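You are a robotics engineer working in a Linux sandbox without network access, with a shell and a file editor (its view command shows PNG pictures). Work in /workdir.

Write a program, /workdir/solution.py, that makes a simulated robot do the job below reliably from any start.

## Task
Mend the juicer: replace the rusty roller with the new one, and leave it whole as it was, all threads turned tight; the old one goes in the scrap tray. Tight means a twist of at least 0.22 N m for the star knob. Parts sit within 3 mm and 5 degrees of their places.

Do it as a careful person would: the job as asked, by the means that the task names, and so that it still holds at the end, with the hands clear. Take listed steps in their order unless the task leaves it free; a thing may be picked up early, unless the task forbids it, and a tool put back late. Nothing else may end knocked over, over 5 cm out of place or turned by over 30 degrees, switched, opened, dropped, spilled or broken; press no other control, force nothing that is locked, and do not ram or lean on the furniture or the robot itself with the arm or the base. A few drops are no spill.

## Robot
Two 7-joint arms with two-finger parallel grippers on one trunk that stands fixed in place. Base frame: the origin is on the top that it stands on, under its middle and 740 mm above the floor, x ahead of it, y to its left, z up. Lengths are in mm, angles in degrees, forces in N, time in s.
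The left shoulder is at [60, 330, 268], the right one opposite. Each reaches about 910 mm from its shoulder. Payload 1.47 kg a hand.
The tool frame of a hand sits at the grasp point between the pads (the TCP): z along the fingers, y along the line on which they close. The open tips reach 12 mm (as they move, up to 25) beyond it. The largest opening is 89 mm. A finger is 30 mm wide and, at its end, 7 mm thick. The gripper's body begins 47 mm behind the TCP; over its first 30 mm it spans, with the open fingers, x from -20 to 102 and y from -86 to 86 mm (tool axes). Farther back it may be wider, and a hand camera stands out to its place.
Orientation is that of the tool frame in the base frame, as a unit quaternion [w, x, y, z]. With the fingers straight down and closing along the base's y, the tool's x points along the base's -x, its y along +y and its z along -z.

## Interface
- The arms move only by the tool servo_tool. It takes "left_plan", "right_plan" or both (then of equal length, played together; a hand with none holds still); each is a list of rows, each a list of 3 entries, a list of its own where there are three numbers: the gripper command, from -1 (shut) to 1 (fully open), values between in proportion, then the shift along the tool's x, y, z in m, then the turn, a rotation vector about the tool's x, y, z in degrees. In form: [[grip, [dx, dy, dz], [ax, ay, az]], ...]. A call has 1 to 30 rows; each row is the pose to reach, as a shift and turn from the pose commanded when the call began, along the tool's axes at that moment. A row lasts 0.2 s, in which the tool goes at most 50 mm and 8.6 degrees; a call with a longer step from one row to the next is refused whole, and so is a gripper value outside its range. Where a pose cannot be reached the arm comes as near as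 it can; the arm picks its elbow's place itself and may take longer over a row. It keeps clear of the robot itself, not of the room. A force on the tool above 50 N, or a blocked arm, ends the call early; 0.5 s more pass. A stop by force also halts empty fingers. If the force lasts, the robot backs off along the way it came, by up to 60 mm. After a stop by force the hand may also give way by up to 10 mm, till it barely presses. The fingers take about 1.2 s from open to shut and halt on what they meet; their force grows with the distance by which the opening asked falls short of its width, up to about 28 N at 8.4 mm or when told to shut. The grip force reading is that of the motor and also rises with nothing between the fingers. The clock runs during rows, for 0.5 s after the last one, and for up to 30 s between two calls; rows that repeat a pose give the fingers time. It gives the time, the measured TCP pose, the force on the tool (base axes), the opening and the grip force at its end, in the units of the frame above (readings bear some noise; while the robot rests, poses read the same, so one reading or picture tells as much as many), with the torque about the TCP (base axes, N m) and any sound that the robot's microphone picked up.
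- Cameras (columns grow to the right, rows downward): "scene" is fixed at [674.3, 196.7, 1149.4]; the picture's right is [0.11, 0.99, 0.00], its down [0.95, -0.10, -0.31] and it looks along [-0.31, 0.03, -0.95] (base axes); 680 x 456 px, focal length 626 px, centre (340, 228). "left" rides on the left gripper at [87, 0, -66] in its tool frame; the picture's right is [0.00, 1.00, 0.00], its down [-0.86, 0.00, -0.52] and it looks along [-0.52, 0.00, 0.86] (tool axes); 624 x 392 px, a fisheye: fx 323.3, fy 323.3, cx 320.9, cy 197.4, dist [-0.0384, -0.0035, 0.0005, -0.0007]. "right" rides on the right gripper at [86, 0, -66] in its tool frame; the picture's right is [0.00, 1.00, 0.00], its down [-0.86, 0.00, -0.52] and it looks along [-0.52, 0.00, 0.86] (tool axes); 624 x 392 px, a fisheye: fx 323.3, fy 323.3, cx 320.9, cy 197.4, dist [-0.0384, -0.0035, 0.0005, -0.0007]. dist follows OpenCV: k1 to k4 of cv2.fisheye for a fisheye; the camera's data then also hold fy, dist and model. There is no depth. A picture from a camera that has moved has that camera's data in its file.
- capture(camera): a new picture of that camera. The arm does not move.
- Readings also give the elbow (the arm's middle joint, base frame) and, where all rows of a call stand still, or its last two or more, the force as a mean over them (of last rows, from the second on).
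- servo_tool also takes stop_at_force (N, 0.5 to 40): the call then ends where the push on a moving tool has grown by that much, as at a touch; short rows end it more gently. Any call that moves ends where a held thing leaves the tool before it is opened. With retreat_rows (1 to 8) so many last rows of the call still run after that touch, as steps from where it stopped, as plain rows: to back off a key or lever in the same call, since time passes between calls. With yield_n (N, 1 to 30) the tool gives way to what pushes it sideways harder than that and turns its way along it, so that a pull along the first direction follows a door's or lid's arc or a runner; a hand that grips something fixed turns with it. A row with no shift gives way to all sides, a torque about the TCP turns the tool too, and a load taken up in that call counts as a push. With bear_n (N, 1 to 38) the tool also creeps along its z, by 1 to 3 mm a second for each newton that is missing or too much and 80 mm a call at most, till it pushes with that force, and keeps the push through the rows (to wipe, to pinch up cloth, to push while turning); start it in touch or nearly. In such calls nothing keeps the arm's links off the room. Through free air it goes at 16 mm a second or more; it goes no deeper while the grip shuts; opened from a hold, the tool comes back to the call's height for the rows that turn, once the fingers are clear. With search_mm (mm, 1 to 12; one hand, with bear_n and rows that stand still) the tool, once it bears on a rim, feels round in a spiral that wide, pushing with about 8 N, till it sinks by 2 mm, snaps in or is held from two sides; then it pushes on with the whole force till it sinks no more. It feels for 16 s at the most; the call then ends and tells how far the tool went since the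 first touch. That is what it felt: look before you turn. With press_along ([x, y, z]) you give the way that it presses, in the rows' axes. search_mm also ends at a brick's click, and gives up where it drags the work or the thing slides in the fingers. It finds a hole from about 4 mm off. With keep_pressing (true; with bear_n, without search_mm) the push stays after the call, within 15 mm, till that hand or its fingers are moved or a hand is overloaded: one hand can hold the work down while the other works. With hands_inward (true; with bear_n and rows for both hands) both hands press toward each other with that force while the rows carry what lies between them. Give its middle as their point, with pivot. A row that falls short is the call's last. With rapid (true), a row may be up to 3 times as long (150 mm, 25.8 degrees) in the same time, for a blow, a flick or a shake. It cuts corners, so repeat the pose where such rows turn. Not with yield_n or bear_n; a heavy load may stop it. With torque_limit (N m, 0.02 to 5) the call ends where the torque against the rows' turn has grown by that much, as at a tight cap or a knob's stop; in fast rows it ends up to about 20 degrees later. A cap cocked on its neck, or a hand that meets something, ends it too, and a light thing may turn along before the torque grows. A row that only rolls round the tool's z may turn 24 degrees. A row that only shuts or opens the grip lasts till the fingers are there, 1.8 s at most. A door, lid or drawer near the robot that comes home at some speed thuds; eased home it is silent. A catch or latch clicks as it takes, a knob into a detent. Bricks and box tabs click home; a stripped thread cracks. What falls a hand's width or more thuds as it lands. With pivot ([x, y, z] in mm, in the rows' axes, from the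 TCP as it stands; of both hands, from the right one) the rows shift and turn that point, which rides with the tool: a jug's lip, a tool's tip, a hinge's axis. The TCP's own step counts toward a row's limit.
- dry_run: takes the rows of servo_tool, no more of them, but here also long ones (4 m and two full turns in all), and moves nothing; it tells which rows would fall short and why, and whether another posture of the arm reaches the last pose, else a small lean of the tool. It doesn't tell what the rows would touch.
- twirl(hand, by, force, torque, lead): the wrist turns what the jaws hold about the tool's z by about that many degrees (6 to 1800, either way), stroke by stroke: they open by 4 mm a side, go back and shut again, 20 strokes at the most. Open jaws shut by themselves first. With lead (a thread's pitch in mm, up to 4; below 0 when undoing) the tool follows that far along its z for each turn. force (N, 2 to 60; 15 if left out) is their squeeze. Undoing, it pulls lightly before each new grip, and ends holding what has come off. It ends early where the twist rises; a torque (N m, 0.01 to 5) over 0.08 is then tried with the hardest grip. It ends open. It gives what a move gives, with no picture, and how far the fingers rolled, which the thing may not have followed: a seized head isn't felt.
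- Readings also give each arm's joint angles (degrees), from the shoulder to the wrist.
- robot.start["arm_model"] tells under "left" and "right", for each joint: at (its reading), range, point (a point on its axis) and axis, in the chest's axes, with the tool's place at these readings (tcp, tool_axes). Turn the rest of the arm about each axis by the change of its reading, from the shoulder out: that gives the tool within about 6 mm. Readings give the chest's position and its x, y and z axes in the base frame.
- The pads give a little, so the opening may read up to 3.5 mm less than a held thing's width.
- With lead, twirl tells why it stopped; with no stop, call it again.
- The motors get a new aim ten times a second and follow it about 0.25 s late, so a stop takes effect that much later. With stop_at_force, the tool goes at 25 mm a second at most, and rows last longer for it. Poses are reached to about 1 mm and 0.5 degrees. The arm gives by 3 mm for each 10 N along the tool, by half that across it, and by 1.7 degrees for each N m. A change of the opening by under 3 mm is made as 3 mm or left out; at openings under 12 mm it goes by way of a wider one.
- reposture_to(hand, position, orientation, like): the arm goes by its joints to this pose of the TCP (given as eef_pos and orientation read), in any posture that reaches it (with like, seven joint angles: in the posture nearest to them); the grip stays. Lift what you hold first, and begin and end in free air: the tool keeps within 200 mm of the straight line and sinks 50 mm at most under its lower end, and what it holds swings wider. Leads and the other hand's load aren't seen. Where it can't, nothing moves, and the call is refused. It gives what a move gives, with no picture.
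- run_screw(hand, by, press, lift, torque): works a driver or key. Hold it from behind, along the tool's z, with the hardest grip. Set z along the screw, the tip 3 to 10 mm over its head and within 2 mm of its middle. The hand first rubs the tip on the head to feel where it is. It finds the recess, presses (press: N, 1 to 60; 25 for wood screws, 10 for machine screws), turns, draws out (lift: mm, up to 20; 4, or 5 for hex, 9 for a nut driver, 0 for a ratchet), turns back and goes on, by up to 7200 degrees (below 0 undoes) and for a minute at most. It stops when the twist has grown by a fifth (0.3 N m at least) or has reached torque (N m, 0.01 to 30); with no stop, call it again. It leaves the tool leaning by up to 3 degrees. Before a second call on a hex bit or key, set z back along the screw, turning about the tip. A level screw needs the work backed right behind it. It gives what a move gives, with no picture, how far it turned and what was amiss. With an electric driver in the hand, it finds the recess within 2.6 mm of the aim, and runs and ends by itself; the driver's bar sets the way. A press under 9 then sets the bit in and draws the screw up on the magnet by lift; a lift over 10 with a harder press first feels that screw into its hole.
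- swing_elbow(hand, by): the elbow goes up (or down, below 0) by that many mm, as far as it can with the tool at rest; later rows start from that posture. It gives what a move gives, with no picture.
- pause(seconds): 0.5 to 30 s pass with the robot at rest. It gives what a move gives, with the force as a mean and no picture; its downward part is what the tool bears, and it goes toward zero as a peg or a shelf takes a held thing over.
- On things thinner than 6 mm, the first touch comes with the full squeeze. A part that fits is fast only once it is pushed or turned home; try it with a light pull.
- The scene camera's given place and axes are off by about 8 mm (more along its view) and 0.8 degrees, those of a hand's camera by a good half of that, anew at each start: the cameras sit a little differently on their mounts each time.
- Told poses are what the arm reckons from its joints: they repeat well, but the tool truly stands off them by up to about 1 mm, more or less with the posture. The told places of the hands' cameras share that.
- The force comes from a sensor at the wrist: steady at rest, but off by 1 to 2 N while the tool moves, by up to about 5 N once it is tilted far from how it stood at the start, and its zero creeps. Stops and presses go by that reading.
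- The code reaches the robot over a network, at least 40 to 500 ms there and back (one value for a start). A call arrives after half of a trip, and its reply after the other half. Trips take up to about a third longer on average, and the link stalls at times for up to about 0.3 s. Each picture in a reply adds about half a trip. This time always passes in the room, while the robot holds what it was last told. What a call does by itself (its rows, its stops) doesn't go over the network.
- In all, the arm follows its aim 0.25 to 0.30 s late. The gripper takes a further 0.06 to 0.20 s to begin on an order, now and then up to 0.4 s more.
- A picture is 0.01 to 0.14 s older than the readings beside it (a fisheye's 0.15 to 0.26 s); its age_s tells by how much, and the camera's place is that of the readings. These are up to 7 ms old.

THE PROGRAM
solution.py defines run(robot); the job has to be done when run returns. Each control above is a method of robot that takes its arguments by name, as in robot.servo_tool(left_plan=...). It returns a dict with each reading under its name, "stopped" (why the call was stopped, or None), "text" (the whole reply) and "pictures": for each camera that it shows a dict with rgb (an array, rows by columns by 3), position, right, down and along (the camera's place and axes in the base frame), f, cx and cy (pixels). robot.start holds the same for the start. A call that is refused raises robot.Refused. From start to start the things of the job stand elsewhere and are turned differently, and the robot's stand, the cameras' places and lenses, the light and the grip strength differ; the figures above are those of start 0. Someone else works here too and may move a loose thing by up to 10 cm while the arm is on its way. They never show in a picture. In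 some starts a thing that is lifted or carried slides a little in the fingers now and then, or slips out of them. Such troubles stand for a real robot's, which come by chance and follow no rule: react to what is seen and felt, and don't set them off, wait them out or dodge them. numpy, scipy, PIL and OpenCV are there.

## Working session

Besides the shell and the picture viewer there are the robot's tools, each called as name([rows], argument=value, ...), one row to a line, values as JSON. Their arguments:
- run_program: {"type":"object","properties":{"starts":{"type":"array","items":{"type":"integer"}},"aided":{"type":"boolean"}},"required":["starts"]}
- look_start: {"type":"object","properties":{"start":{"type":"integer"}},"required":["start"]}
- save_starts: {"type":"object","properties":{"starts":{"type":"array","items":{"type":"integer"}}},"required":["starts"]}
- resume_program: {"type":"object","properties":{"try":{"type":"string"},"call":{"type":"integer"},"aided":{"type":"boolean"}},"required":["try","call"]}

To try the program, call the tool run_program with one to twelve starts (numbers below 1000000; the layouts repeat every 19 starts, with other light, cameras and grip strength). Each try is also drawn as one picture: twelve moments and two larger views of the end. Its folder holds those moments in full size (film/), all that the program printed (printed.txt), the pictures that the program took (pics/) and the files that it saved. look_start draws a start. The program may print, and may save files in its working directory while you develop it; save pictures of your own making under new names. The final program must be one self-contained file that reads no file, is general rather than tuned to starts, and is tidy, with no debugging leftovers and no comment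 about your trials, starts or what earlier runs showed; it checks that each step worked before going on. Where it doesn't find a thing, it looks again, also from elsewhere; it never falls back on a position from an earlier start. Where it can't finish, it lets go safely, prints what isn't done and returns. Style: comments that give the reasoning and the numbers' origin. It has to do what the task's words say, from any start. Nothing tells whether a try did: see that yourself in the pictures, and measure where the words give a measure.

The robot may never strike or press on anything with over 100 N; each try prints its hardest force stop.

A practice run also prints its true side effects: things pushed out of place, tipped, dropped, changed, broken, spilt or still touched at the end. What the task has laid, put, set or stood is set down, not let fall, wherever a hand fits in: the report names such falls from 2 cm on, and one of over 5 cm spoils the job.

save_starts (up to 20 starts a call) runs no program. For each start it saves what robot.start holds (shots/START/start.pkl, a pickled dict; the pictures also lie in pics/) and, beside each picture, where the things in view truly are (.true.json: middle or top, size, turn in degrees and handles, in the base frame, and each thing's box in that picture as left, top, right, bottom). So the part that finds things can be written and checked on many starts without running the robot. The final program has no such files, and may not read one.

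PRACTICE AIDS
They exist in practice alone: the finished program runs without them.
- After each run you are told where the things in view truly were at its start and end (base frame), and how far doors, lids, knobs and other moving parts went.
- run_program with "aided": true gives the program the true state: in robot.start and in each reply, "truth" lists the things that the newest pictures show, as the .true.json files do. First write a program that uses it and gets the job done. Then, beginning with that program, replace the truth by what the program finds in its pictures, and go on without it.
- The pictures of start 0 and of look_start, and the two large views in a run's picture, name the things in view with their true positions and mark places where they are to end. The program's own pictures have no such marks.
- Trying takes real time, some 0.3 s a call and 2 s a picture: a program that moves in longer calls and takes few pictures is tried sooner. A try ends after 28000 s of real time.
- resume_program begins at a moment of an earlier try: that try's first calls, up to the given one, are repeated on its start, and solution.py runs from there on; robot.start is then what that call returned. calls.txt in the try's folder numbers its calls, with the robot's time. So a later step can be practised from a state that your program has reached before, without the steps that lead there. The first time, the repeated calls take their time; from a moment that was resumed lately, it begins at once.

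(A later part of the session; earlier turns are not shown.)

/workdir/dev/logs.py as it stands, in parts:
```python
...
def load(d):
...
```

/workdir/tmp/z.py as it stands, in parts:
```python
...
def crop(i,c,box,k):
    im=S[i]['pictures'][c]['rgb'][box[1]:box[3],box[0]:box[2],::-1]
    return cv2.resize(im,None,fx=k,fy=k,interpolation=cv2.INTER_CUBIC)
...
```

run_program(starts=[412,413,414,415,416,417,418,419,420,421,422,423])

```text
start 412: the program ran to its end; ended at 891 s after 418 calls; force stops 0; side effects: none; picture: runs/041_start412/film.png
truly, at the start (base frame, mm): roller middle [318.0, 281.0, 82.0], turned -135.0 degrees; roller middle [229.0, 110.0, 62.0], turned -74.0 degrees; roller middle [330.0, 235.0, 82.0], turned -135.0 degrees; green cheek plate middle [316.0, 250.0, 145.0], turned -135.0 degrees; star knob middle [371.0, 314.0, 145.0], turned -135.0 degrees; star knob middle [252.0, 195.0, 145.0], turned -135.0 degrees; rusty roller middle [285.0, 248.0, 82.0], turned -135.0 degrees; cane scrap top [509.0, 424.0, 4.0], turned -135.0 degrees; leaflet middle [464.0, 4.0, 133.0], turned -150.0 degrees; scrap tray middle [509.0, 424.0, 18.0], turned -135.0 degrees
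truly, at the end (base frame, mm): roller middle [318.0, 281.0, 82.0], turned -135.0 degrees; roller middle [284.0, 248.0, 82.0], turned -6.0 degrees; roller middle [330.0, 236.0, 82.0], turned -135.0 degrees; green cheek plate middle [316.0, 250.0, 145.0], turned -135.0 degrees; star knob middle [371.0, 314.0, 145.0], turned 85.0 degrees; star knob middle [252.0, 195.0, 145.0], turned 77.0 degrees; rusty roller middle [503.0, 420.0, 26.0], turned -46.0 degrees; cane scrap top [510.0, 424.0, 4.0], turned -135.0 degrees; scrap tray middle [510.0, 424.0, 18.0], turned -135.0 degrees
The juicer is mended, and the rusty roller is in the scrap tray.

start 413: the program ran to its end; ended at 970 s after 473 calls; force stops 0; side effects: none; picture: runs/041_start413/film.png
truly, at the start (base frame, mm): roller middle [285.0, -318.0, 82.0], turned -45.0 degrees; roller middle [210.0, -416.0, 62.0], turned -98.0 degrees; roller middle [330.0, -306.0, 82.0], turned -45.0 degrees; green cheek plate middle [316.0, -321.0, 145.0], turned -45.0 degrees; star knob middle [252.0, -266.0, 145.0], turned -45.0 degrees; star knob middle [370.0, -385.0, 145.0], turned -45.0 degrees; rusty roller middle [318.0, -352.0, 82.0], turned -45.0 degrees; cane scrap top [141.0, -127.0, 4.0], turned -45.0 degrees; leaflet middle [516.0, -65.0, 133.0], turned -27.0 degrees
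truly, at the end (base frame, mm): roller middle [284.0, -318.0, 82.0], turned -45.0 degrees; roller middle [318.0, -351.0, 82.0], turned 37.0 degrees; roller middle [330.0, -306.0, 82.0], turned -45.0 degrees; green cheek plate middle [316.0, -320.0, 145.0], turned -45.0 degrees; star knob middle [252.0, -266.0, 145.0], turned 178.0 degrees; star knob middle [370.0, -385.0, 145.0], turned 160.0 degrees; rusty roller middle [135.0, -124.0, 26.0], turned 44.0 degrees; cane scrap top [142.0, -127.0, 4.0], turned -45.0 degrees; scrap tray middle [142.0, -127.0, 18.0], turned -45.0 degrees; leaflet middle [516.0, -65.0, 133.0], turned -27.0 degrees
The juicer is mended, and the rusty roller is in the scrap tray.

start 414: the program ran to its end; ended at 955 s after 477 calls; force stops 0; side effects: none; picture: runs/041_start414/film.png
truly, at the start (base frame, mm): roller middle [247.0, 281.0, 82.0], turned -135.0 degrees; roller middle [285.0, 146.0, 62.0], turned 71.0 degrees; roller middle [259.0, 235.0, 82.0], turned -135.0 degrees; green cheek plate middle [245.0, 250.0, 145.0], turned -135.0 degrees; star knob middle [300.0, 314.0, 145.0], turned -135.0 degrees; star knob middle [181.0, 195.0, 145.0], turned -135.0 degrees; rusty roller middle [214.0, 248.0, 82.0], turned -135.0 degrees; cane scrap top [438.0, 424.0, 4.0], turned -135.0 degrees; leaflet middle [442.0, 12.0, 133.0], turned -146.0 degrees; scrap tray middle [438.0, 424.0, 18.0], turned -135.0 degrees
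truly, at the end (base frame, mm): roller middle [247.0, 281.0, 82.0], turned -135.0 degrees; roller middle [213.0, 247.0, 82.0], turned 125.0 degrees; roller middle [259.0, 236.0, 82.0], turned -135.0 degrees; green cheek plate middle [245.0, 250.0, 145.0], turned -135.0 degrees; star knob middle [300.0, 314.0, 145.0], turned 89.0 degrees; star knob middle [181.0, 195.0, 145.0], turned 72.0 degrees; rusty roller middle [435.0, 426.0, 26.0], turned 135.0 degrees; cane scrap top [438.0, 424.0, 4.0], turned -135.0 degrees; scrap tray middle [438.0, 424.0, 18.0], turned -135.0 degrees; leaflet middle [442.0, 12.0, 133.0], turned -146.0 degrees
The juicer is mended, and the rusty roller is in the scrap tray.

start 415: the program ran to its end; ended at 1007 s after 453 calls; force stops 0; side effects: none; picture: runs/041_start415/film.png
truly, at the start (base frame, mm): roller middle [247.0, 281.0, 82.0], turned -135.0 degrees; roller middle [301.0, 171.0, 62.0], turned -180.0 degrees; roller middle [259.0, 235.0, 82.0], turned -135.0 degrees; green cheek plate middle [245.0, 250.0, 145.0], turned -135.0 degrees; star knob middle [300.0, 314.0, 145.0], turned -135.0 degrees; star knob middle [181.0, 195.0, 145.0], turned -135.0 degrees; rusty roller middle [214.0, 248.0, 82.0], turned -135.0 degrees; cane scrap top [438.0, 424.0, 4.0], turned -135.0 degrees; leaflet middle [566.0, 113.0, 133.0], turned -130.0 degrees
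truly, at the end (base frame, mm): roller middle [247.0, 281.0, 82.0], turned -135.0 degrees; roller middle [214.0, 248.0, 82.0], turned -131.0 degrees; roller middle [259.0, 236.0, 82.0], turned -135.0 degrees; green cheek plate middle [245.0, 250.0, 145.0], turned -135.0 degrees; star knob middle [300.0, 314.0, 145.0], turned 86.0 degrees; star knob middle [181.0, 195.0, 145.0], turned 66.0 degrees; rusty roller middle [435.0, 425.0, 26.0], turned -45.0 degrees; cane scrap top [439.0, 425.0, 4.0], turned -135.0 degrees; scrap tray middle [439.0, 425.0, 18.0], turned -135.0 degrees; leaflet middle [566.0, 113.0, 133.0], turned -130.0 degrees
The juicer is mended, and the rusty roller is in the scrap tray.

start 416: the program ran to its end; ended at 964 s after 478 calls; force stops 0; side effects: none; picture: runs/041_start416/film.png
truly, at the start (base frame, mm): roller middle [318.0, 281.0, 82.0], turned -135.0 degrees; roller middle [147.0, 185.0, 22.0], turned 26.0 degrees; roller middle [330.0, 235.0, 82.0], turned -135.0 degrees; green cheek plate middle [316.0, 250.0, 145.0], turned -135.0 degrees; star knob middle [371.0, 314.0, 145.0], turned -135.0 degrees; star knob middle [252.0, 195.0, 145.0], turned -135.0 degrees; rusty roller middle [285.0, 248.0, 82.0], turned -135.0 degrees; cane scrap top [509.0, 424.0, 4.0], turned -135.0 degrees; scrap tray middle [509.0, 424.0, 18.0], turned -135.0 degrees; leaflet middle [608.0, 140.0, 133.0], turned -115.0 degrees
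truly, at the end (base frame, mm): roller middle [318.0, 281.0, 82.0], turned -135.0 degrees; roller middle [286.0, 248.0, 82.0], turned 136.0 degrees; roller middle [330.0, 235.0, 82.0], turned -135.0 degrees; green cheek plate middle [316.0, 250.0, 145.0], turned -135.0 degrees; star knob middle [371.0, 314.0, 145.0], turned 49.0 degrees; star knob middle [252.0, 195.0, 145.0], turned 73.0 degrees; rusty roller middle [503.0, 420.0, 26.0], turned -47.0 degrees; cane scrap top [509.0, 424.0, 4.0], turned -135.0 degrees; scrap tray middle [509.0, 424.0, 18.0], turned -135.0 degrees; leaflet middle [608.0, 140.0, 133.0], turned -115.0 degrees
The juicer is mended, and the rusty roller is in the scrap tray.

start 417: the program ran to its end; ended at 1017 s after 495 calls; force stops 0; side effects: none; picture: runs/041_start417/film.png
truly, at the start (base frame, mm): roller middle [247.0, 281.0, 82.0], turned -135.0 degrees; roller middle [177.0, 363.0, 62.0], turned 72.0 degrees; roller middle [259.0, 235.0, 82.0], turned -135.0 degrees; green cheek plate middle [245.0, 250.0, 145.0], turned -135.0 degrees; star knob middle [300.0, 314.0, 145.0], turned -135.0 degrees; star knob middle [181.0, 195.0, 145.0], turned -135.0 degrees; rusty roller middle [214.0, 248.0, 82.0], turned -135.0 degrees; cane scrap top [438.0, 424.0, 4.0], turned -135.0 degrees; leaflet middle [464.0, 58.0, 133.0], turned -134.0 degrees; scrap tray middle [438.0, 424.0, 18.0], turned -135.0 degrees
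truly, at the end (base frame, mm): roller middle [247.0, 281.0, 82.0], turned -135.0 degrees; roller middle [213.0, 248.0, 82.0], turned 71.0 degrees; roller middle [259.0, 236.0, 82.0], turned -135.0 degrees; green cheek plate middle [245.0, 250.0, 145.0], turned -135.0 degrees; star knob middle [300.0, 314.0, 145.0], turned 78.0 degrees; star knob middle [181.0, 195.0, 145.0], turned 83.0 degrees; rusty roller middle [445.0, 436.0, 26.0], turned -45.0 degrees; cane scrap top [438.0, 425.0, 4.0], turned -135.0 degrees; scrap tray middle [438.0, 425.0, 18.0], turned -135.0 degrees; leaflet middle [464.0, 58.0, 133.0], turned -134.0 degrees
The juicer is mended, and the rusty roller is in the scrap tray.

start 418: the program ran to its end; ended at 884 s after 468 calls; force stops 0; side effects: none; picture: runs/041_start418/film.png
truly, at the start (base frame, mm): roller middle [354.0, 250.0, 82.0], turned 45.0 degrees; roller middle [591.0, 459.0, 62.0], turned 37.0 degrees; roller middle [341.0, 295.0, 82.0], turned 45.0 degrees; green cheek plate middle [356.0, 280.0, 145.0], turned 45.0 degrees; star knob middle [301.0, 216.0, 145.0], turned 45.0 degrees; star knob middle [420.0, 335.0, 145.0], turned 45.0 degrees; rusty roller middle [387.0, 283.0, 82.0], turned 45.0 degrees; cane scrap top [163.0, 106.0, 4.0], turned 45.0 degrees; leaflet middle [232.0, 577.0, 133.0], turned 35.0 degrees
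truly, at the end (base frame, mm): roller middle [354.0, 250.0, 82.0], turned 45.0 degrees; roller middle [387.0, 283.0, 82.0], turned 38.0 degrees; roller middle [341.0, 295.0, 82.0], turned 45.0 degrees; green cheek plate middle [356.0, 281.0, 145.0], turned 45.0 degrees; star knob middle [301.0, 216.0, 145.0], turned -94.0 degrees; star knob middle [420.0, 335.0, 145.0], turned -87.0 degrees; rusty roller middle [158.0, 100.0, 26.0], turned 135.0 degrees; cane scrap top [163.0, 106.0, 4.0], turned 45.0 degrees; scrap tray middle [163.0, 106.0, 18.0], turned 45.0 degrees
The juicer is mended, and the rusty roller is in the scrap tray.

start 419: the program ran to its end; ended at 917 s after 488 calls; force stops 0; side effects: none; picture: runs/041_start419/film.png
truly, at the start (base frame, mm): roller middle [247.0, 281.0, 82.0], turned -135.0 degrees; roller middle [259.0, 235.0, 82.0], turned -135.0 degrees; green cheek plate middle [245.0, 250.0, 145.0], turned -135.0 degrees; star knob middle [300.0, 314.0, 145.0], turned -135.0 degrees; star knob middle [181.0, 195.0, 145.0], turned -135.0 degrees; rusty roller middle [214.0, 248.0, 82.0], turned -135.0 degrees; cane scrap top [438.0, 424.0, 4.0], turned -135.0 degrees; leaflet middle [492.0, 93.0, 133.0], turned -140.0 degrees; scrap tray middle [438.0, 424.0, 18.0], turned -135.0 degrees
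truly, at the end (base frame, mm): roller middle [247.0, 281.0, 82.0], turned -135.0 degrees; roller middle [214.0, 247.0, 82.0], turned 48.0 degrees; roller middle [259.0, 236.0, 82.0], turned -135.0 degrees; green cheek plate middle [245.0, 250.0, 145.0], turned -135.0 degrees; star knob middle [300.0, 314.0, 145.0], turned 78.0 degrees; star knob middle [181.0, 195.0, 145.0], turned 79.0 degrees; rusty roller middle [434.0, 426.0, 26.0], turned -45.0 degrees; cane scrap top [438.0, 425.0, 4.0], turned -135.0 degrees; scrap tray middle [438.0, 425.0, 18.0], turned -135.0 degrees; leaflet middle [492.0, 93.0, 133.0], turned -140.0 degrees
The juicer is mended, and the rusty roller is in the scrap tray.

start 420: the program ran to its end; ended at 899 s after 430 calls; force stops 0; side effects: none; picture: runs/041_start420/film.png
truly, at the start (base frame, mm): roller middle [318.0, 281.0, 82.0], turned -135.0 degrees; roller middle [105.0, 10.0, 62.0], turned 22.0 degrees; roller middle [330.0, 236.0, 82.0], turned -135.0 degrees; green cheek plate middle [316.0, 250.0, 145.0], turned -135.0 degrees; star knob middle [370.0, 314.0, 145.0], turned -135.0 degrees; star knob middle [252.0, 195.0, 145.0], turned -135.0 degrees; rusty roller middle [285.0, 248.0, 82.0], turned -135.0 degrees; cane scrap top [509.0, 424.0, 4.0], turned -135.0 degrees; leaflet middle [540.0, 47.0, 133.0], turned -132.0 degrees; scrap tray middle [509.0, 424.0, 18.0], turned -135.0 degrees
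truly, at the end (base frame, mm): roller middle [318.0, 281.0, 82.0], turned -135.0 degrees; roller middle [285.0, 248.0, 82.0], turned -173.0 degrees; roller middle [330.0, 236.0, 82.0], turned -135.0 degrees; green cheek plate middle [316.0, 250.0, 145.0], turned -135.0 degrees; star knob middle [370.0, 314.0, 145.0], turned 89.0 degrees; star knob middle [252.0, 195.0, 145.0], turned 74.0 degrees; rusty roller middle [508.0, 429.0, 26.0], turned 135.0 degrees; cane scrap top [509.0, 424.0, 4.0], turned -135.0 degrees; scrap tray middle [509.0, 424.0, 18.0], turned -135.0 degrees; leaflet middle [540.0, 47.0, 133.0], turned -132.0 degrees
The juicer is mended, and the rusty roller is in the scrap tray.

start 421: the program ran to its end; ended at 913 s after 452 calls; force stops 0; side effects: none; picture: runs/041_start421/film.png
truly, at the start (base frame, mm): roller middle [318.0, 285.0, 82.0], turned 45.0 degrees; roller middle [178.0, 429.0, 62.0], turned -94.0 degrees; roller middle [306.0, 330.0, 82.0], turned 45.0 degrees; green cheek plate middle [321.0, 316.0, 145.0], turned 45.0 degrees; star knob middle [266.0, 252.0, 145.0], turned 45.0 degrees; star knob middle [385.0, 371.0, 145.0], turned 45.0 degrees; rusty roller middle [352.0, 318.0, 82.0], turned 45.0 degrees; cane scrap top [127.0, 141.0, 4.0], turned 45.0 degrees
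truly, at the end (base frame, mm): roller middle [318.0, 285.0, 82.0], turned 45.0 degrees; roller middle [352.0, 318.0, 82.0], turned 60.0 degrees; roller middle [306.0, 330.0, 82.0], turned 45.0 degrees; green cheek plate middle [321.0, 315.0, 145.0], turned 45.0 degrees; star knob middle [266.0, 252.0, 145.0], turned -99.0 degrees; star knob middle [385.0, 371.0, 145.0], turned -112.0 degrees; rusty roller middle [124.0, 139.0, 26.0], turned 135.0 degrees; cane scrap top [127.0, 141.0, 4.0], turned 45.0 degrees; scrap tray middle [127.0, 141.0, 18.0], turned 45.0 degrees
The juicer is mended, and the rusty roller is in the scrap tray.

start 422: the program ran to its end; ended at 892 s after 459 calls; force stops 0; side effects: none; picture: runs/041_start422/film.png
truly, at the start (base frame, mm): roller middle [285.0, -318.0, 82.0], turned -45.0 degrees; roller middle [478.0, -310.0, 62.0], turned -65.0 degrees; roller middle [330.0, -306.0, 82.0], turned -45.0 degrees; green cheek plate middle [316.0, -321.0, 145.0], turned -45.0 degrees; star knob middle [252.0, -266.0, 145.0], turned -45.0 degrees; star knob middle [370.0, -385.0, 145.0], turned -45.0 degrees; rusty roller middle [318.0, -352.0, 82.0], turned -45.0 degrees; cane scrap top [141.0, -127.0, 4.0], turned -45.0 degrees; leaflet middle [625.0, -125.0, 133.0], turned -54.0 degrees; scrap tray middle [141.0, -127.0, 18.0], turned -45.0 degrees
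truly, at the end (base frame, mm): roller middle [284.0, -318.0, 82.0], turned -45.0 degrees; roller middle [318.0, -351.0, 82.0], turned -143.0 degrees; roller middle [330.0, -306.0, 82.0], turned -45.0 degrees; green cheek plate middle [316.0, -321.0, 145.0], turned -45.0 degrees; star knob middle [252.0, -266.0, 145.0], turned 170.0 degrees; star knob middle [370.0, -385.0, 145.0], turned 147.0 degrees; rusty roller middle [136.0, -123.0, 26.0], turned 45.0 degrees; cane scrap top [142.0, -127.0, 4.0], turned -45.0 degrees; scrap tray middle [142.0, -127.0, 18.0], turned -45.0 degrees
The juicer is mended, and the rusty roller is in the scrap tray.

start 423: the program ran to its end; ended at 1046 s after 496 calls; force stops 0; side effects: none; picture: runs/041_start423/film.png
truly, at the start (base frame, mm): roller middle [285.0, -318.0, 82.0], turned -45.0 degrees; roller middle [435.0, -395.0, 41.0], turned -27.0 degrees; roller middle [330.0, -306.0, 82.0], turned -45.0 degrees; green cheek plate middle [316.0, -321.0, 145.0], turned -45.0 degrees; star knob middle [252.0, -266.0, 145.0], turned -45.0 degrees; star knob middle [370.0, -385.0, 145.0], turned -45.0 degrees; rusty roller middle [318.0, -352.0, 82.0], turned -45.0 degrees; cane scrap top [141.0, -127.0, 4.0], turned -45.0 degrees; scrap tray middle [141.0, -127.0, 18.0], turned -45.0 degrees
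truly, at the end (base frame, mm): roller middle [285.0, -318.0, 82.0], turned -45.0 degrees; roller middle [318.0, -352.0, 82.0], turned 132.0 degrees; roller middle [330.0, -306.0, 82.0], turned -45.0 degrees; green cheek plate middle [316.0, -321.0, 145.0], turned -45.0 degrees; star knob middle [252.0, -266.0, 145.0], turned 173.0 degrees; star knob middle [370.0, -385.0, 145.0], turned 158.0 degrees; rusty roller middle [137.0, -124.0, 26.0], turned 45.0 degrees; cane scrap top [142.0, -127.0, 4.0], turned -45.0 degrees; scrap tray middle [142.0, -127.0, 18.0], turned -45.0 degrees
The juicer is mended, and the rusty roller is in the scrap tray.
```

```bash
cd /workdir && cmp solution.py tmp/final_041.py && echo same && ls runs/041_start412 runs/041_start412/film && head -5 runs/041_start412/calls.txt | cut -c1-200 && for s in $(seq 412 423); do echo "$s: $(wc -l < runs/041_start$s/calls.txt) calls; twirls $(grep -c twirl runs/041_start$s/calls.txt); pics $(ls runs/041_start$s/pics/*.png | wc -l); $(grep -ciE 'left the tool|thud|slip' runs/041_start$s/calls.txt) slip lines; $(cat runs/041_start$s/printed.txt | head -c 100)"; done; cat dev/pics.py; cat dev/moved.py | head -30
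```

```text
same
runs/041_start412:
calls.txt
film
film.png
pics
printed.txt
solution.py

runs/041_start412/film:
00_0s.png
01_39s.png
02_62s.png
03_111s.png
04_141s.png
05_211s.png
06_270s.png
07_380s.png
08_473s.png
09_647s.png
10_775s.png
11_891s.png
1 6.6 s reposture_to
2 7.9 s reposture_to
3 8.1 s dry_run
4 12.9 s servo_tool
5 14.1 s servo_tool
412: 418 calls; twirls 2; pics 55; 0 slip lines; The juicer is mended, and the rusty roller is in the scrap tray.
413: 473 calls; twirls 2; pics 61; 0 slip lines; The juicer is mended, and the rusty roller is in the scrap tray.
414: 477 calls; twirls 2; pics 55; 0 slip lines; The juicer is mended, and the rusty roller is in the scrap tray.
415: 453 calls; twirls 2; pics 56; 0 slip lines; The juicer is mended, and the rusty roller is in the scrap tray.
416: 478 calls; twirls 2; pics 59; 0 slip lines; The juicer is mended, and the rusty roller is in the scrap tray.
417: 495 calls; twirls 2; pics 59; 0 slip lines; The juicer is mended, and the rusty roller is in the scrap tray.
418: 468 calls; twirls 2; pics 55; 0 slip lines; The juicer is mended, and the rusty roller is in the scrap tray.
419: 488 calls; twirls 2; pics 59; 0 slip lines; The juicer is mended, and the rusty roller is in the scrap tray.
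420: 430 calls; twirls 2; pics 57; 0 slip lines; The juicer is mended, and the rusty roller is in the scrap tray.
421: 452 calls; twirls 2; pics 55; 0 slip lines; The juicer is mended, and the rusty roller is in the scrap tray.
422: 459 calls; twirls 2; pics 55; 0 slip lines; The juicer is mended, and the rusty roller is in the scrap tray.
423: 496 calls; twirls 2; pics 59; 0 slip lines; The juicer is mended, and the rusty roller is in the scrap tray.
import sys,glob,cv2,numpy as np,os
run,a,b,cols,sc=sys.argv[1],int(sys.argv[2]),int(sys.argv[3]),int(sys.argv[4]),float(sys.argv[5])
times={int(l.split()[0]):l.split()[1] for l in open(f'/workdir/runs/{run}/calls.txt') if l[0].isdigit()}
fs=sorted([(int(os.path.basename(f).split('_')[0]),f) for f in glob.glob(f'/workdir/runs/{run}/pics/*.png')])
ims=[]
for n,f in fs:
    if a<=n<=b:
        im=cv2.resize(cv2.imread(f),(int(624*sc),int(392*sc)),interpolation=cv2.INTER_AREA); cv2.putText(im,f'{n} {times.get(n,"")}',(3,14),0,0.5,(0,255,255),1); ims.append(im)
while len(ims)%cols: ims.append(0*ims[0])
cv2.imwrite('/workdir/tmp/a.png',np.vstack([np.hstack(ims[i:i+cols]) for i in range(0,len(ims),cols)])); print(len(ims))
"""when did things that shouldn't move, move?  usage: moved.py RUN..."""
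import pickle,sys,numpy as np
for run in sys.argv[1:]:
    f=open(f'/workdir/runs/{run}/log.pkl','rb'); last={}; n=-1
    while True:
        try: name,k,rep,tag=pickle.load(f)
        except EOFError: break
        n+=1
        for t in rep.get('truth') or []:
            if t['name'] in('leaflet','scrap tray'):
                p=np.array(t['centre'],float)
                if t['name'] in last and np.linalg.norm(p-last[t['name']][0])>1.5: print(run,t['name'],last[t['name']],'->',p,n)
                last[t['name']]=(p,n)
```

```bash
cd /workdir && python3 - <<'EOF'
from PIL import Image, ImageDraw
W,H=640,400
for name,ss in (('a',range(412,418)),('b',range(418,424))):
    out=Image.new('RGB',(2*800,3*250))
    for i,s in enumerate(ss):
        im=Image.open(f'runs/041_start{s}/film.png').convert('RGB')
        c=im.crop((0,600,1280,1000)).resize((800,250),Image.LANCZOS)
        ImageDraw.Draw(c).text((4,4),str(s),fill=(255,255,255))
        out.paste(c,((i%2)*800,(i//2)*250))
    out.save(f'tmp/end_{name}.png')
EOF
```

```text
(no output)
```

View /workdir/tmp/end_a.png

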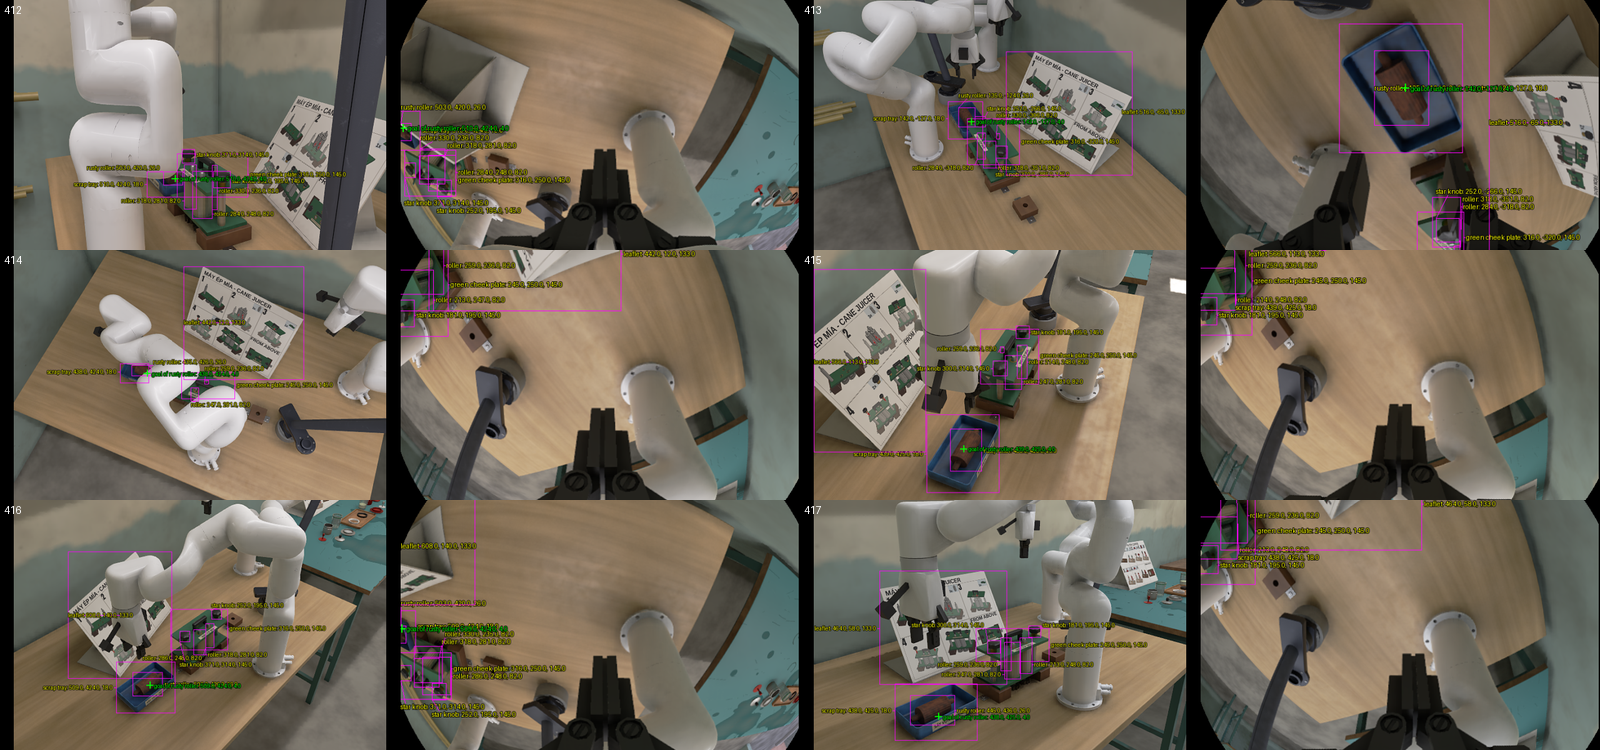

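View /workdir/tmp/end_b.png

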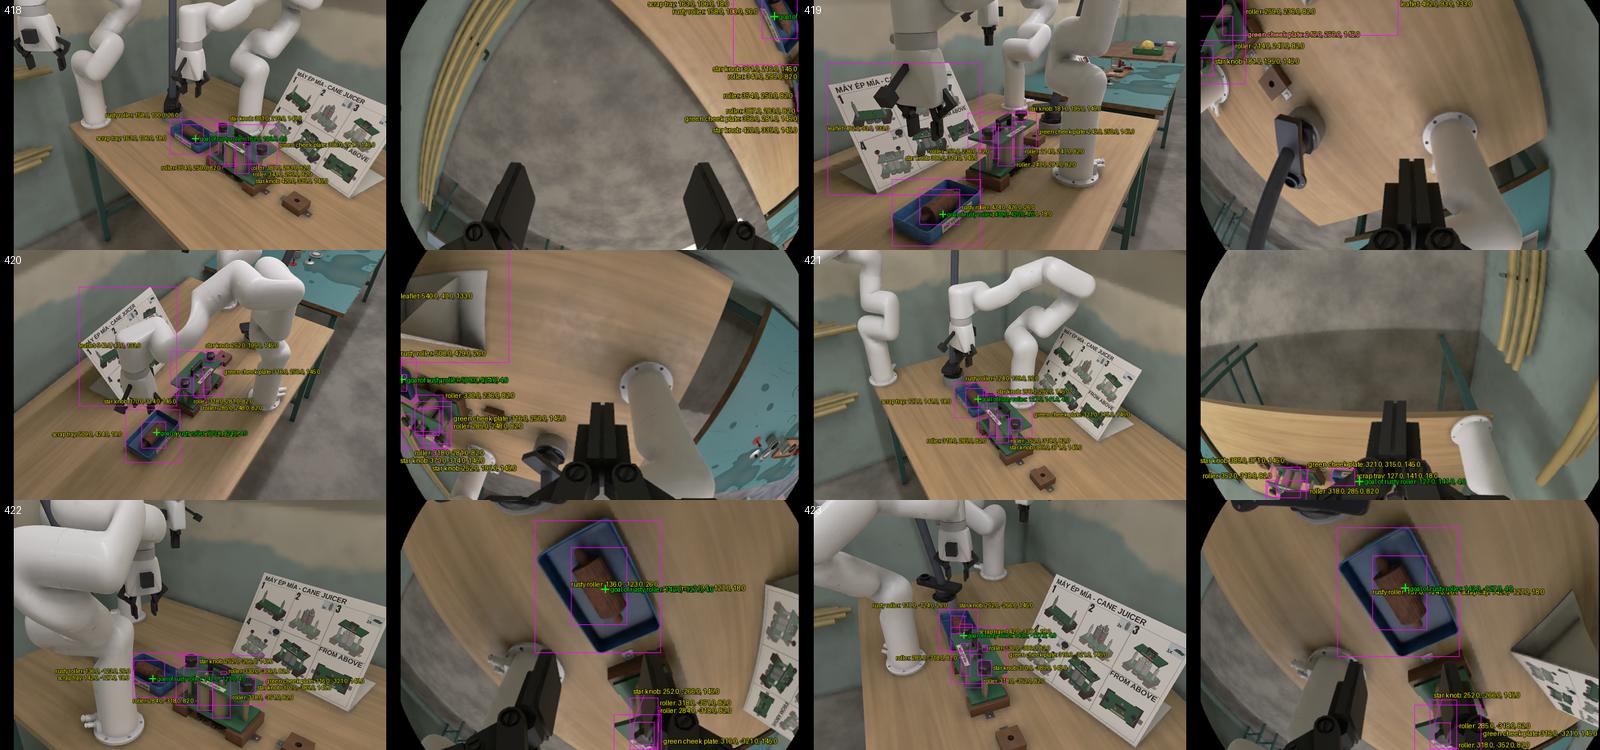

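```bash
cd /workdir && python3 - <<'EOF'
import glob,json,os
for s in range(412,424):
    row=[]
    for f in sorted(glob.glob(f'runs/041_start{s}/pics/*.json'),key=lambda f:int(os.path.basename(f).split('_')[0])):
        if 'true' in f: continue
        n=int(os.path.basename(f).split('_')[0]); d=json.load(open(f))
        if n: row.append(f"{n}:{d['position'][2]:.0f}")
    print(s,' '.join(row[9:]))
EOF
```

```text
412 66:366 72:281 75:254 130:150 135:282 138:254 189:150 195:292 197:265 212:170 216:296 219:296 223:261 225:220 235:239 245:296 248:296 255:240 257:200 265:341 268:211 273:261 282:170 284:142 294:283 296:266 302:293 306:151 308:123 317:263 319:246 327:288 329:260 379:282 387:151 389:123 397:262 399:246 408:287 410:260 459:281 466:296 469:296
413 85:366 91:282 94:255 151:151 156:282 158:254 210:150 216:294 218:265 229:171 233:296 239:296 246:261 248:222 265:236 279:296 283:296 292:222 294:182 306:322 309:213 315:263 323:170 327:367 330:366 337:226 340:226 343:226 347:170 349:143 357:284 359:267 364:293 368:151 370:124 378:263 380:251 388:289 390:260 440:282 445:151 447:124 456:263 458:246 467:288 469:261 518:283 523:296 526:296
414 84:366 92:282 94:255 150:151 155:282 158:254 214:150 230:293 232:265 248:175 251:295 255:295 260:245 262:205 279:231 288:296 291:296 297:221 299:181 307:321 310:188 316:239 324:170 326:143 336:283 339:266 344:292 350:151 352:123 361:262 363:247 373:287 375:261 425:281 438:151 440:123 451:264 453:248 463:287 465:260 519:282 527:296 530:295
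415 82:366 90:282 92:254 147:157 152:282 155:254 207:150 211:292 214:266 230:170 233:296 236:296 241:244 244:205 255:230 269:296 272:296 277:221 279:180 287:320 290:189 295:238 304:170 306:142 319:283 322:266 327:292 332:152 334:123 343:263 345:247 353:288 355:260 405:281 413:151 418:150 420:123 428:263 430:248 439:289 441:260 495:281 503:296 506:296
416 77:366 85:281 87:254 139:150 146:282 148:255 200:150 204:292 206:265 221:170 225:296 228:296 232:261 234:221 244:239 256:296 259:296 267:82 269:57 288:248 290:232 307:244 309:204 317:341 321:207 326:257 335:170 337:142 348:282 350:266 355:292 360:151 362:123 371:263 373:246 384:288 386:260 440:281 445:151 447:123 457:264 459:247 469:288 471:260 520:282 524:295 529:296
417 79:365 87:281 89:254 146:150 151:282 153:254 206:164 215:292 217:265 236:171 240:296 243:296 248:244 250:204 263:230 277:296 281:295 285:199 287:159 301:172 303:151 311:224 314:183 323:322 326:187 332:236 341:170 343:142 357:282 359:266 364:292 368:152 370:125 379:264 381:247 391:288 393:260 443:281 457:151 459:123 473:263 475:248 483:288 485:260 539:282 546:296 549:295
418 73:365 85:282 87:254 142:150 147:282 149:254 200:151 207:292 210:265 221:170 228:296 232:295 237:261 240:221 258:235 273:295 276:295 285:241 287:201 295:340 299:211 304:261 309:170 311:143 319:283 321:266 326:293 330:151 332:123 340:262 342:246 353:288 355:260 425:282 435:150 437:124 447:263 449:243 457:288 459:260 508:280 515:296 520:295
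419 72:366 82:282 84:254 141:149 146:282 148:255 201:149 209:292 211:265 228:171 232:296 235:296 240:245 242:204 253:231 266:296 269:296 286:199 288:159 299:171 301:152 310:224 312:184 321:321 324:190 330:238 339:170 341:142 355:283 357:266 362:292 367:150 369:123 378:263 380:246 388:288 390:260 440:281 451:151 453:123 461:263 463:247 472:288 474:260 528:283 536:296 539:295
420 63:366 69:282 72:254 125:150 132:282 134:254 187:153 191:293 193:265 209:170 212:296 215:295 219:260 221:221 235:238 242:296 246:296 254:240 256:200 267:340 270:213 282:339 285:220 290:269 295:170 298:142 307:282 309:264 314:291 320:150 322:123 330:262 332:245 341:287 343:260 392:282 397:151 399:123 408:262 410:246 418:288 420:259 469:281 477:296 480:296
421 71:365 77:282 80:254 136:150 142:282 144:254 195:150 201:292 203:265 215:170 223:296 228:296 233:261 235:221 253:238 271:295 275:295 289:221 291:181 304:321 307:192 313:241 322:169 324:143 332:284 334:267 339:293 343:149 346:123 353:261 355:246 363:288 365:260 415:282 423:150 425:123 433:262 435:246 443:288 445:260 494:280 499:296 503:295
422 80:366 86:282 89:254 146:151 151:282 153:254 204:150 209:292 211:266 223:179 233:296 236:297 244:261 247:221 263:235 277:296 281:296 289:241 291:202 299:342 302:214 308:262 314:170 316:143 326:283 328:267 334:293 339:152 341:124 349:263 351:246 359:289 361:261 411:282 419:151 421:124 429:264 431:249 442:287 444:261 498:282 506:296 509:296
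423 85:366 91:282 94:254 150:150 156:282 158:255 209:150 214:293 216:266 228:171 238:296 241:296 249:262 251:221 268:235 282:296 286:296 300:199 302:160 310:231 312:211 326:244 328:204 341:341 344:211 350:260 356:171 358:143 367:283 370:266 375:293 380:151 382:124 389:264 392:248 402:288 404:261 453:282 462:151 464:124 472:263 474:247 482:288 484:261 538:283 547:296 550:296
```

```bash
cd /workdir && python3 dev/pics.py 041_start413 227 350 5 0.42 && cp tmp/a.png tmp/c413.png && python3 dev/pics.py 041_start420 254 296 4 0.55 && cp tmp/a.png tmp/c420.png && python3 dev/pics.py 041_start415 147 421 6 0.36 >/dev/null && python3 - <<'EOF'
import cv2,glob,numpy as np
ims=[]
for n in (207,413,418,420):
    f=glob.glob(f'/workdir/runs/041_start415/pics/{n:03d}_*.png')[0]
    im=cv2.resize(cv2.imread(f),(343,215),interpolation=cv2.INTER_AREA); cv2.putText(im,f'415: {n}',(3,14),0,0.5,(0,255,255),1); ims.append(im)
a=cv2.imread('/workdir/tmp/c420.png'); b=np.hstack(ims)
cv2.imwrite('/workdir/tmp/c420.png',np.vstack([a,cv2.resize(b,(a.shape[1],215))]))
EOF
sed -n 265,292p runs/041_start420/calls.txt | tr '\n' ';'
```

```text
25
8
265 547.1 s dry_run;266 547.3 s capture;267 549.5 s servo_tool;268 549.7 s capture;269 551.2 s servo_tool;270 554.5 s servo_tool;271 555.8 s servo_tool;272 559.1 s servo_tool;273 559.3 s capture;274 559.7 s dry_run;275 563.7 s servo_tool;276 564.9 s reposture_to;277 565.1 s dry_run;278 565.3 s capture;279 568.0 s servo_tool;280 568.1 s capture;281 570.9 s servo_tool;282 572.4 s servo_tool;283 575.1 s servo_tool;284 575.3 s dry_run;285 580.1 s servo_tool;286 582.0 s servo_tool;287 582.1 s dry_run;288 582.3 s capture;289 584.5 s servo_tool;290 584.6 s capture;291 586.1 s servo_tool;292 588.0 s servo_tool;
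```

View /workdir/tmp/c413.png

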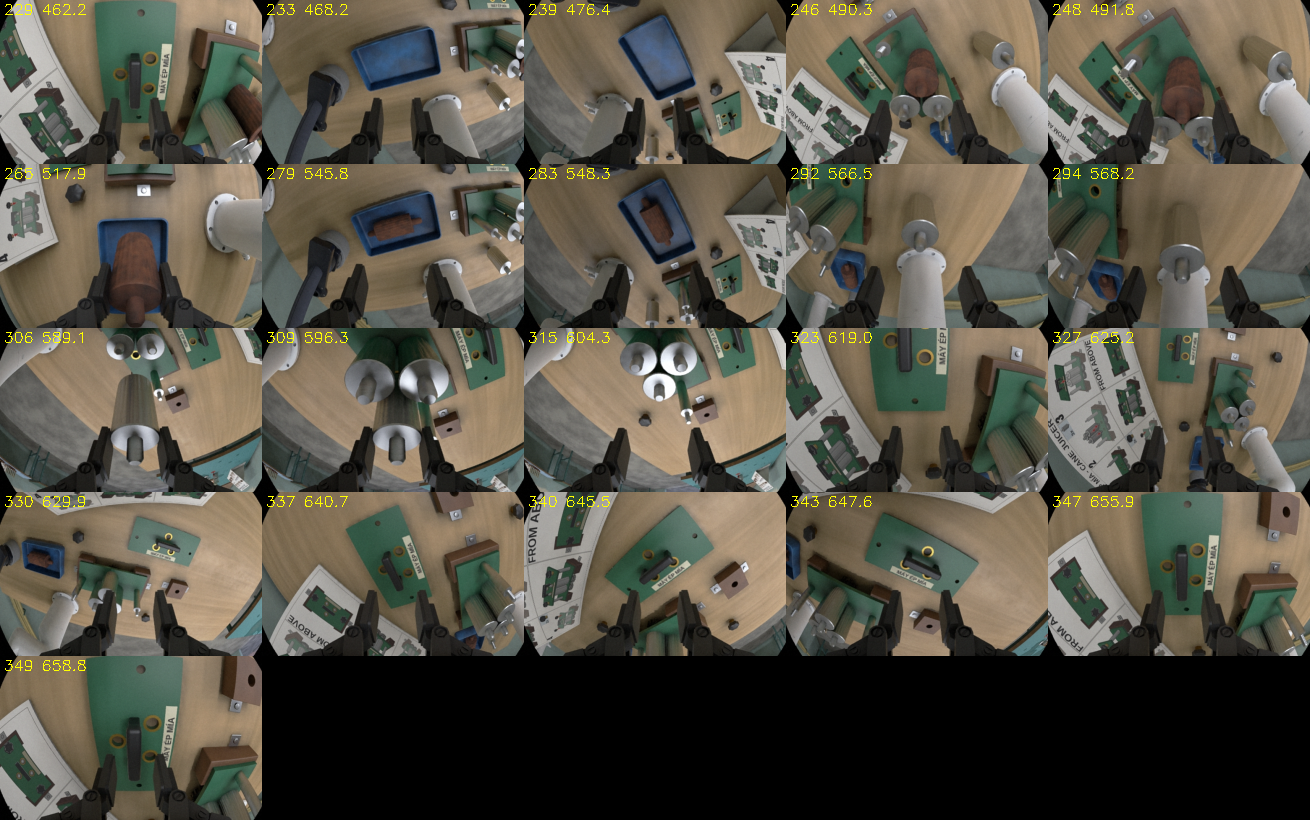

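View /workdir/tmp/c420.png

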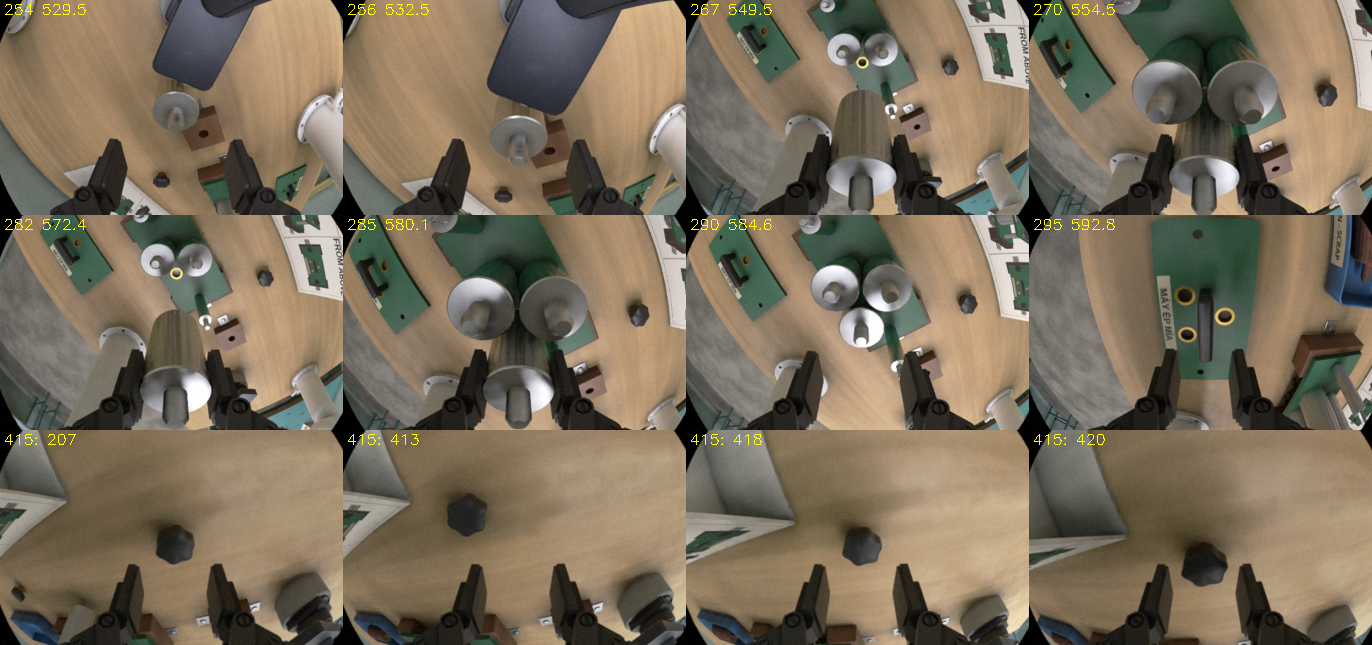

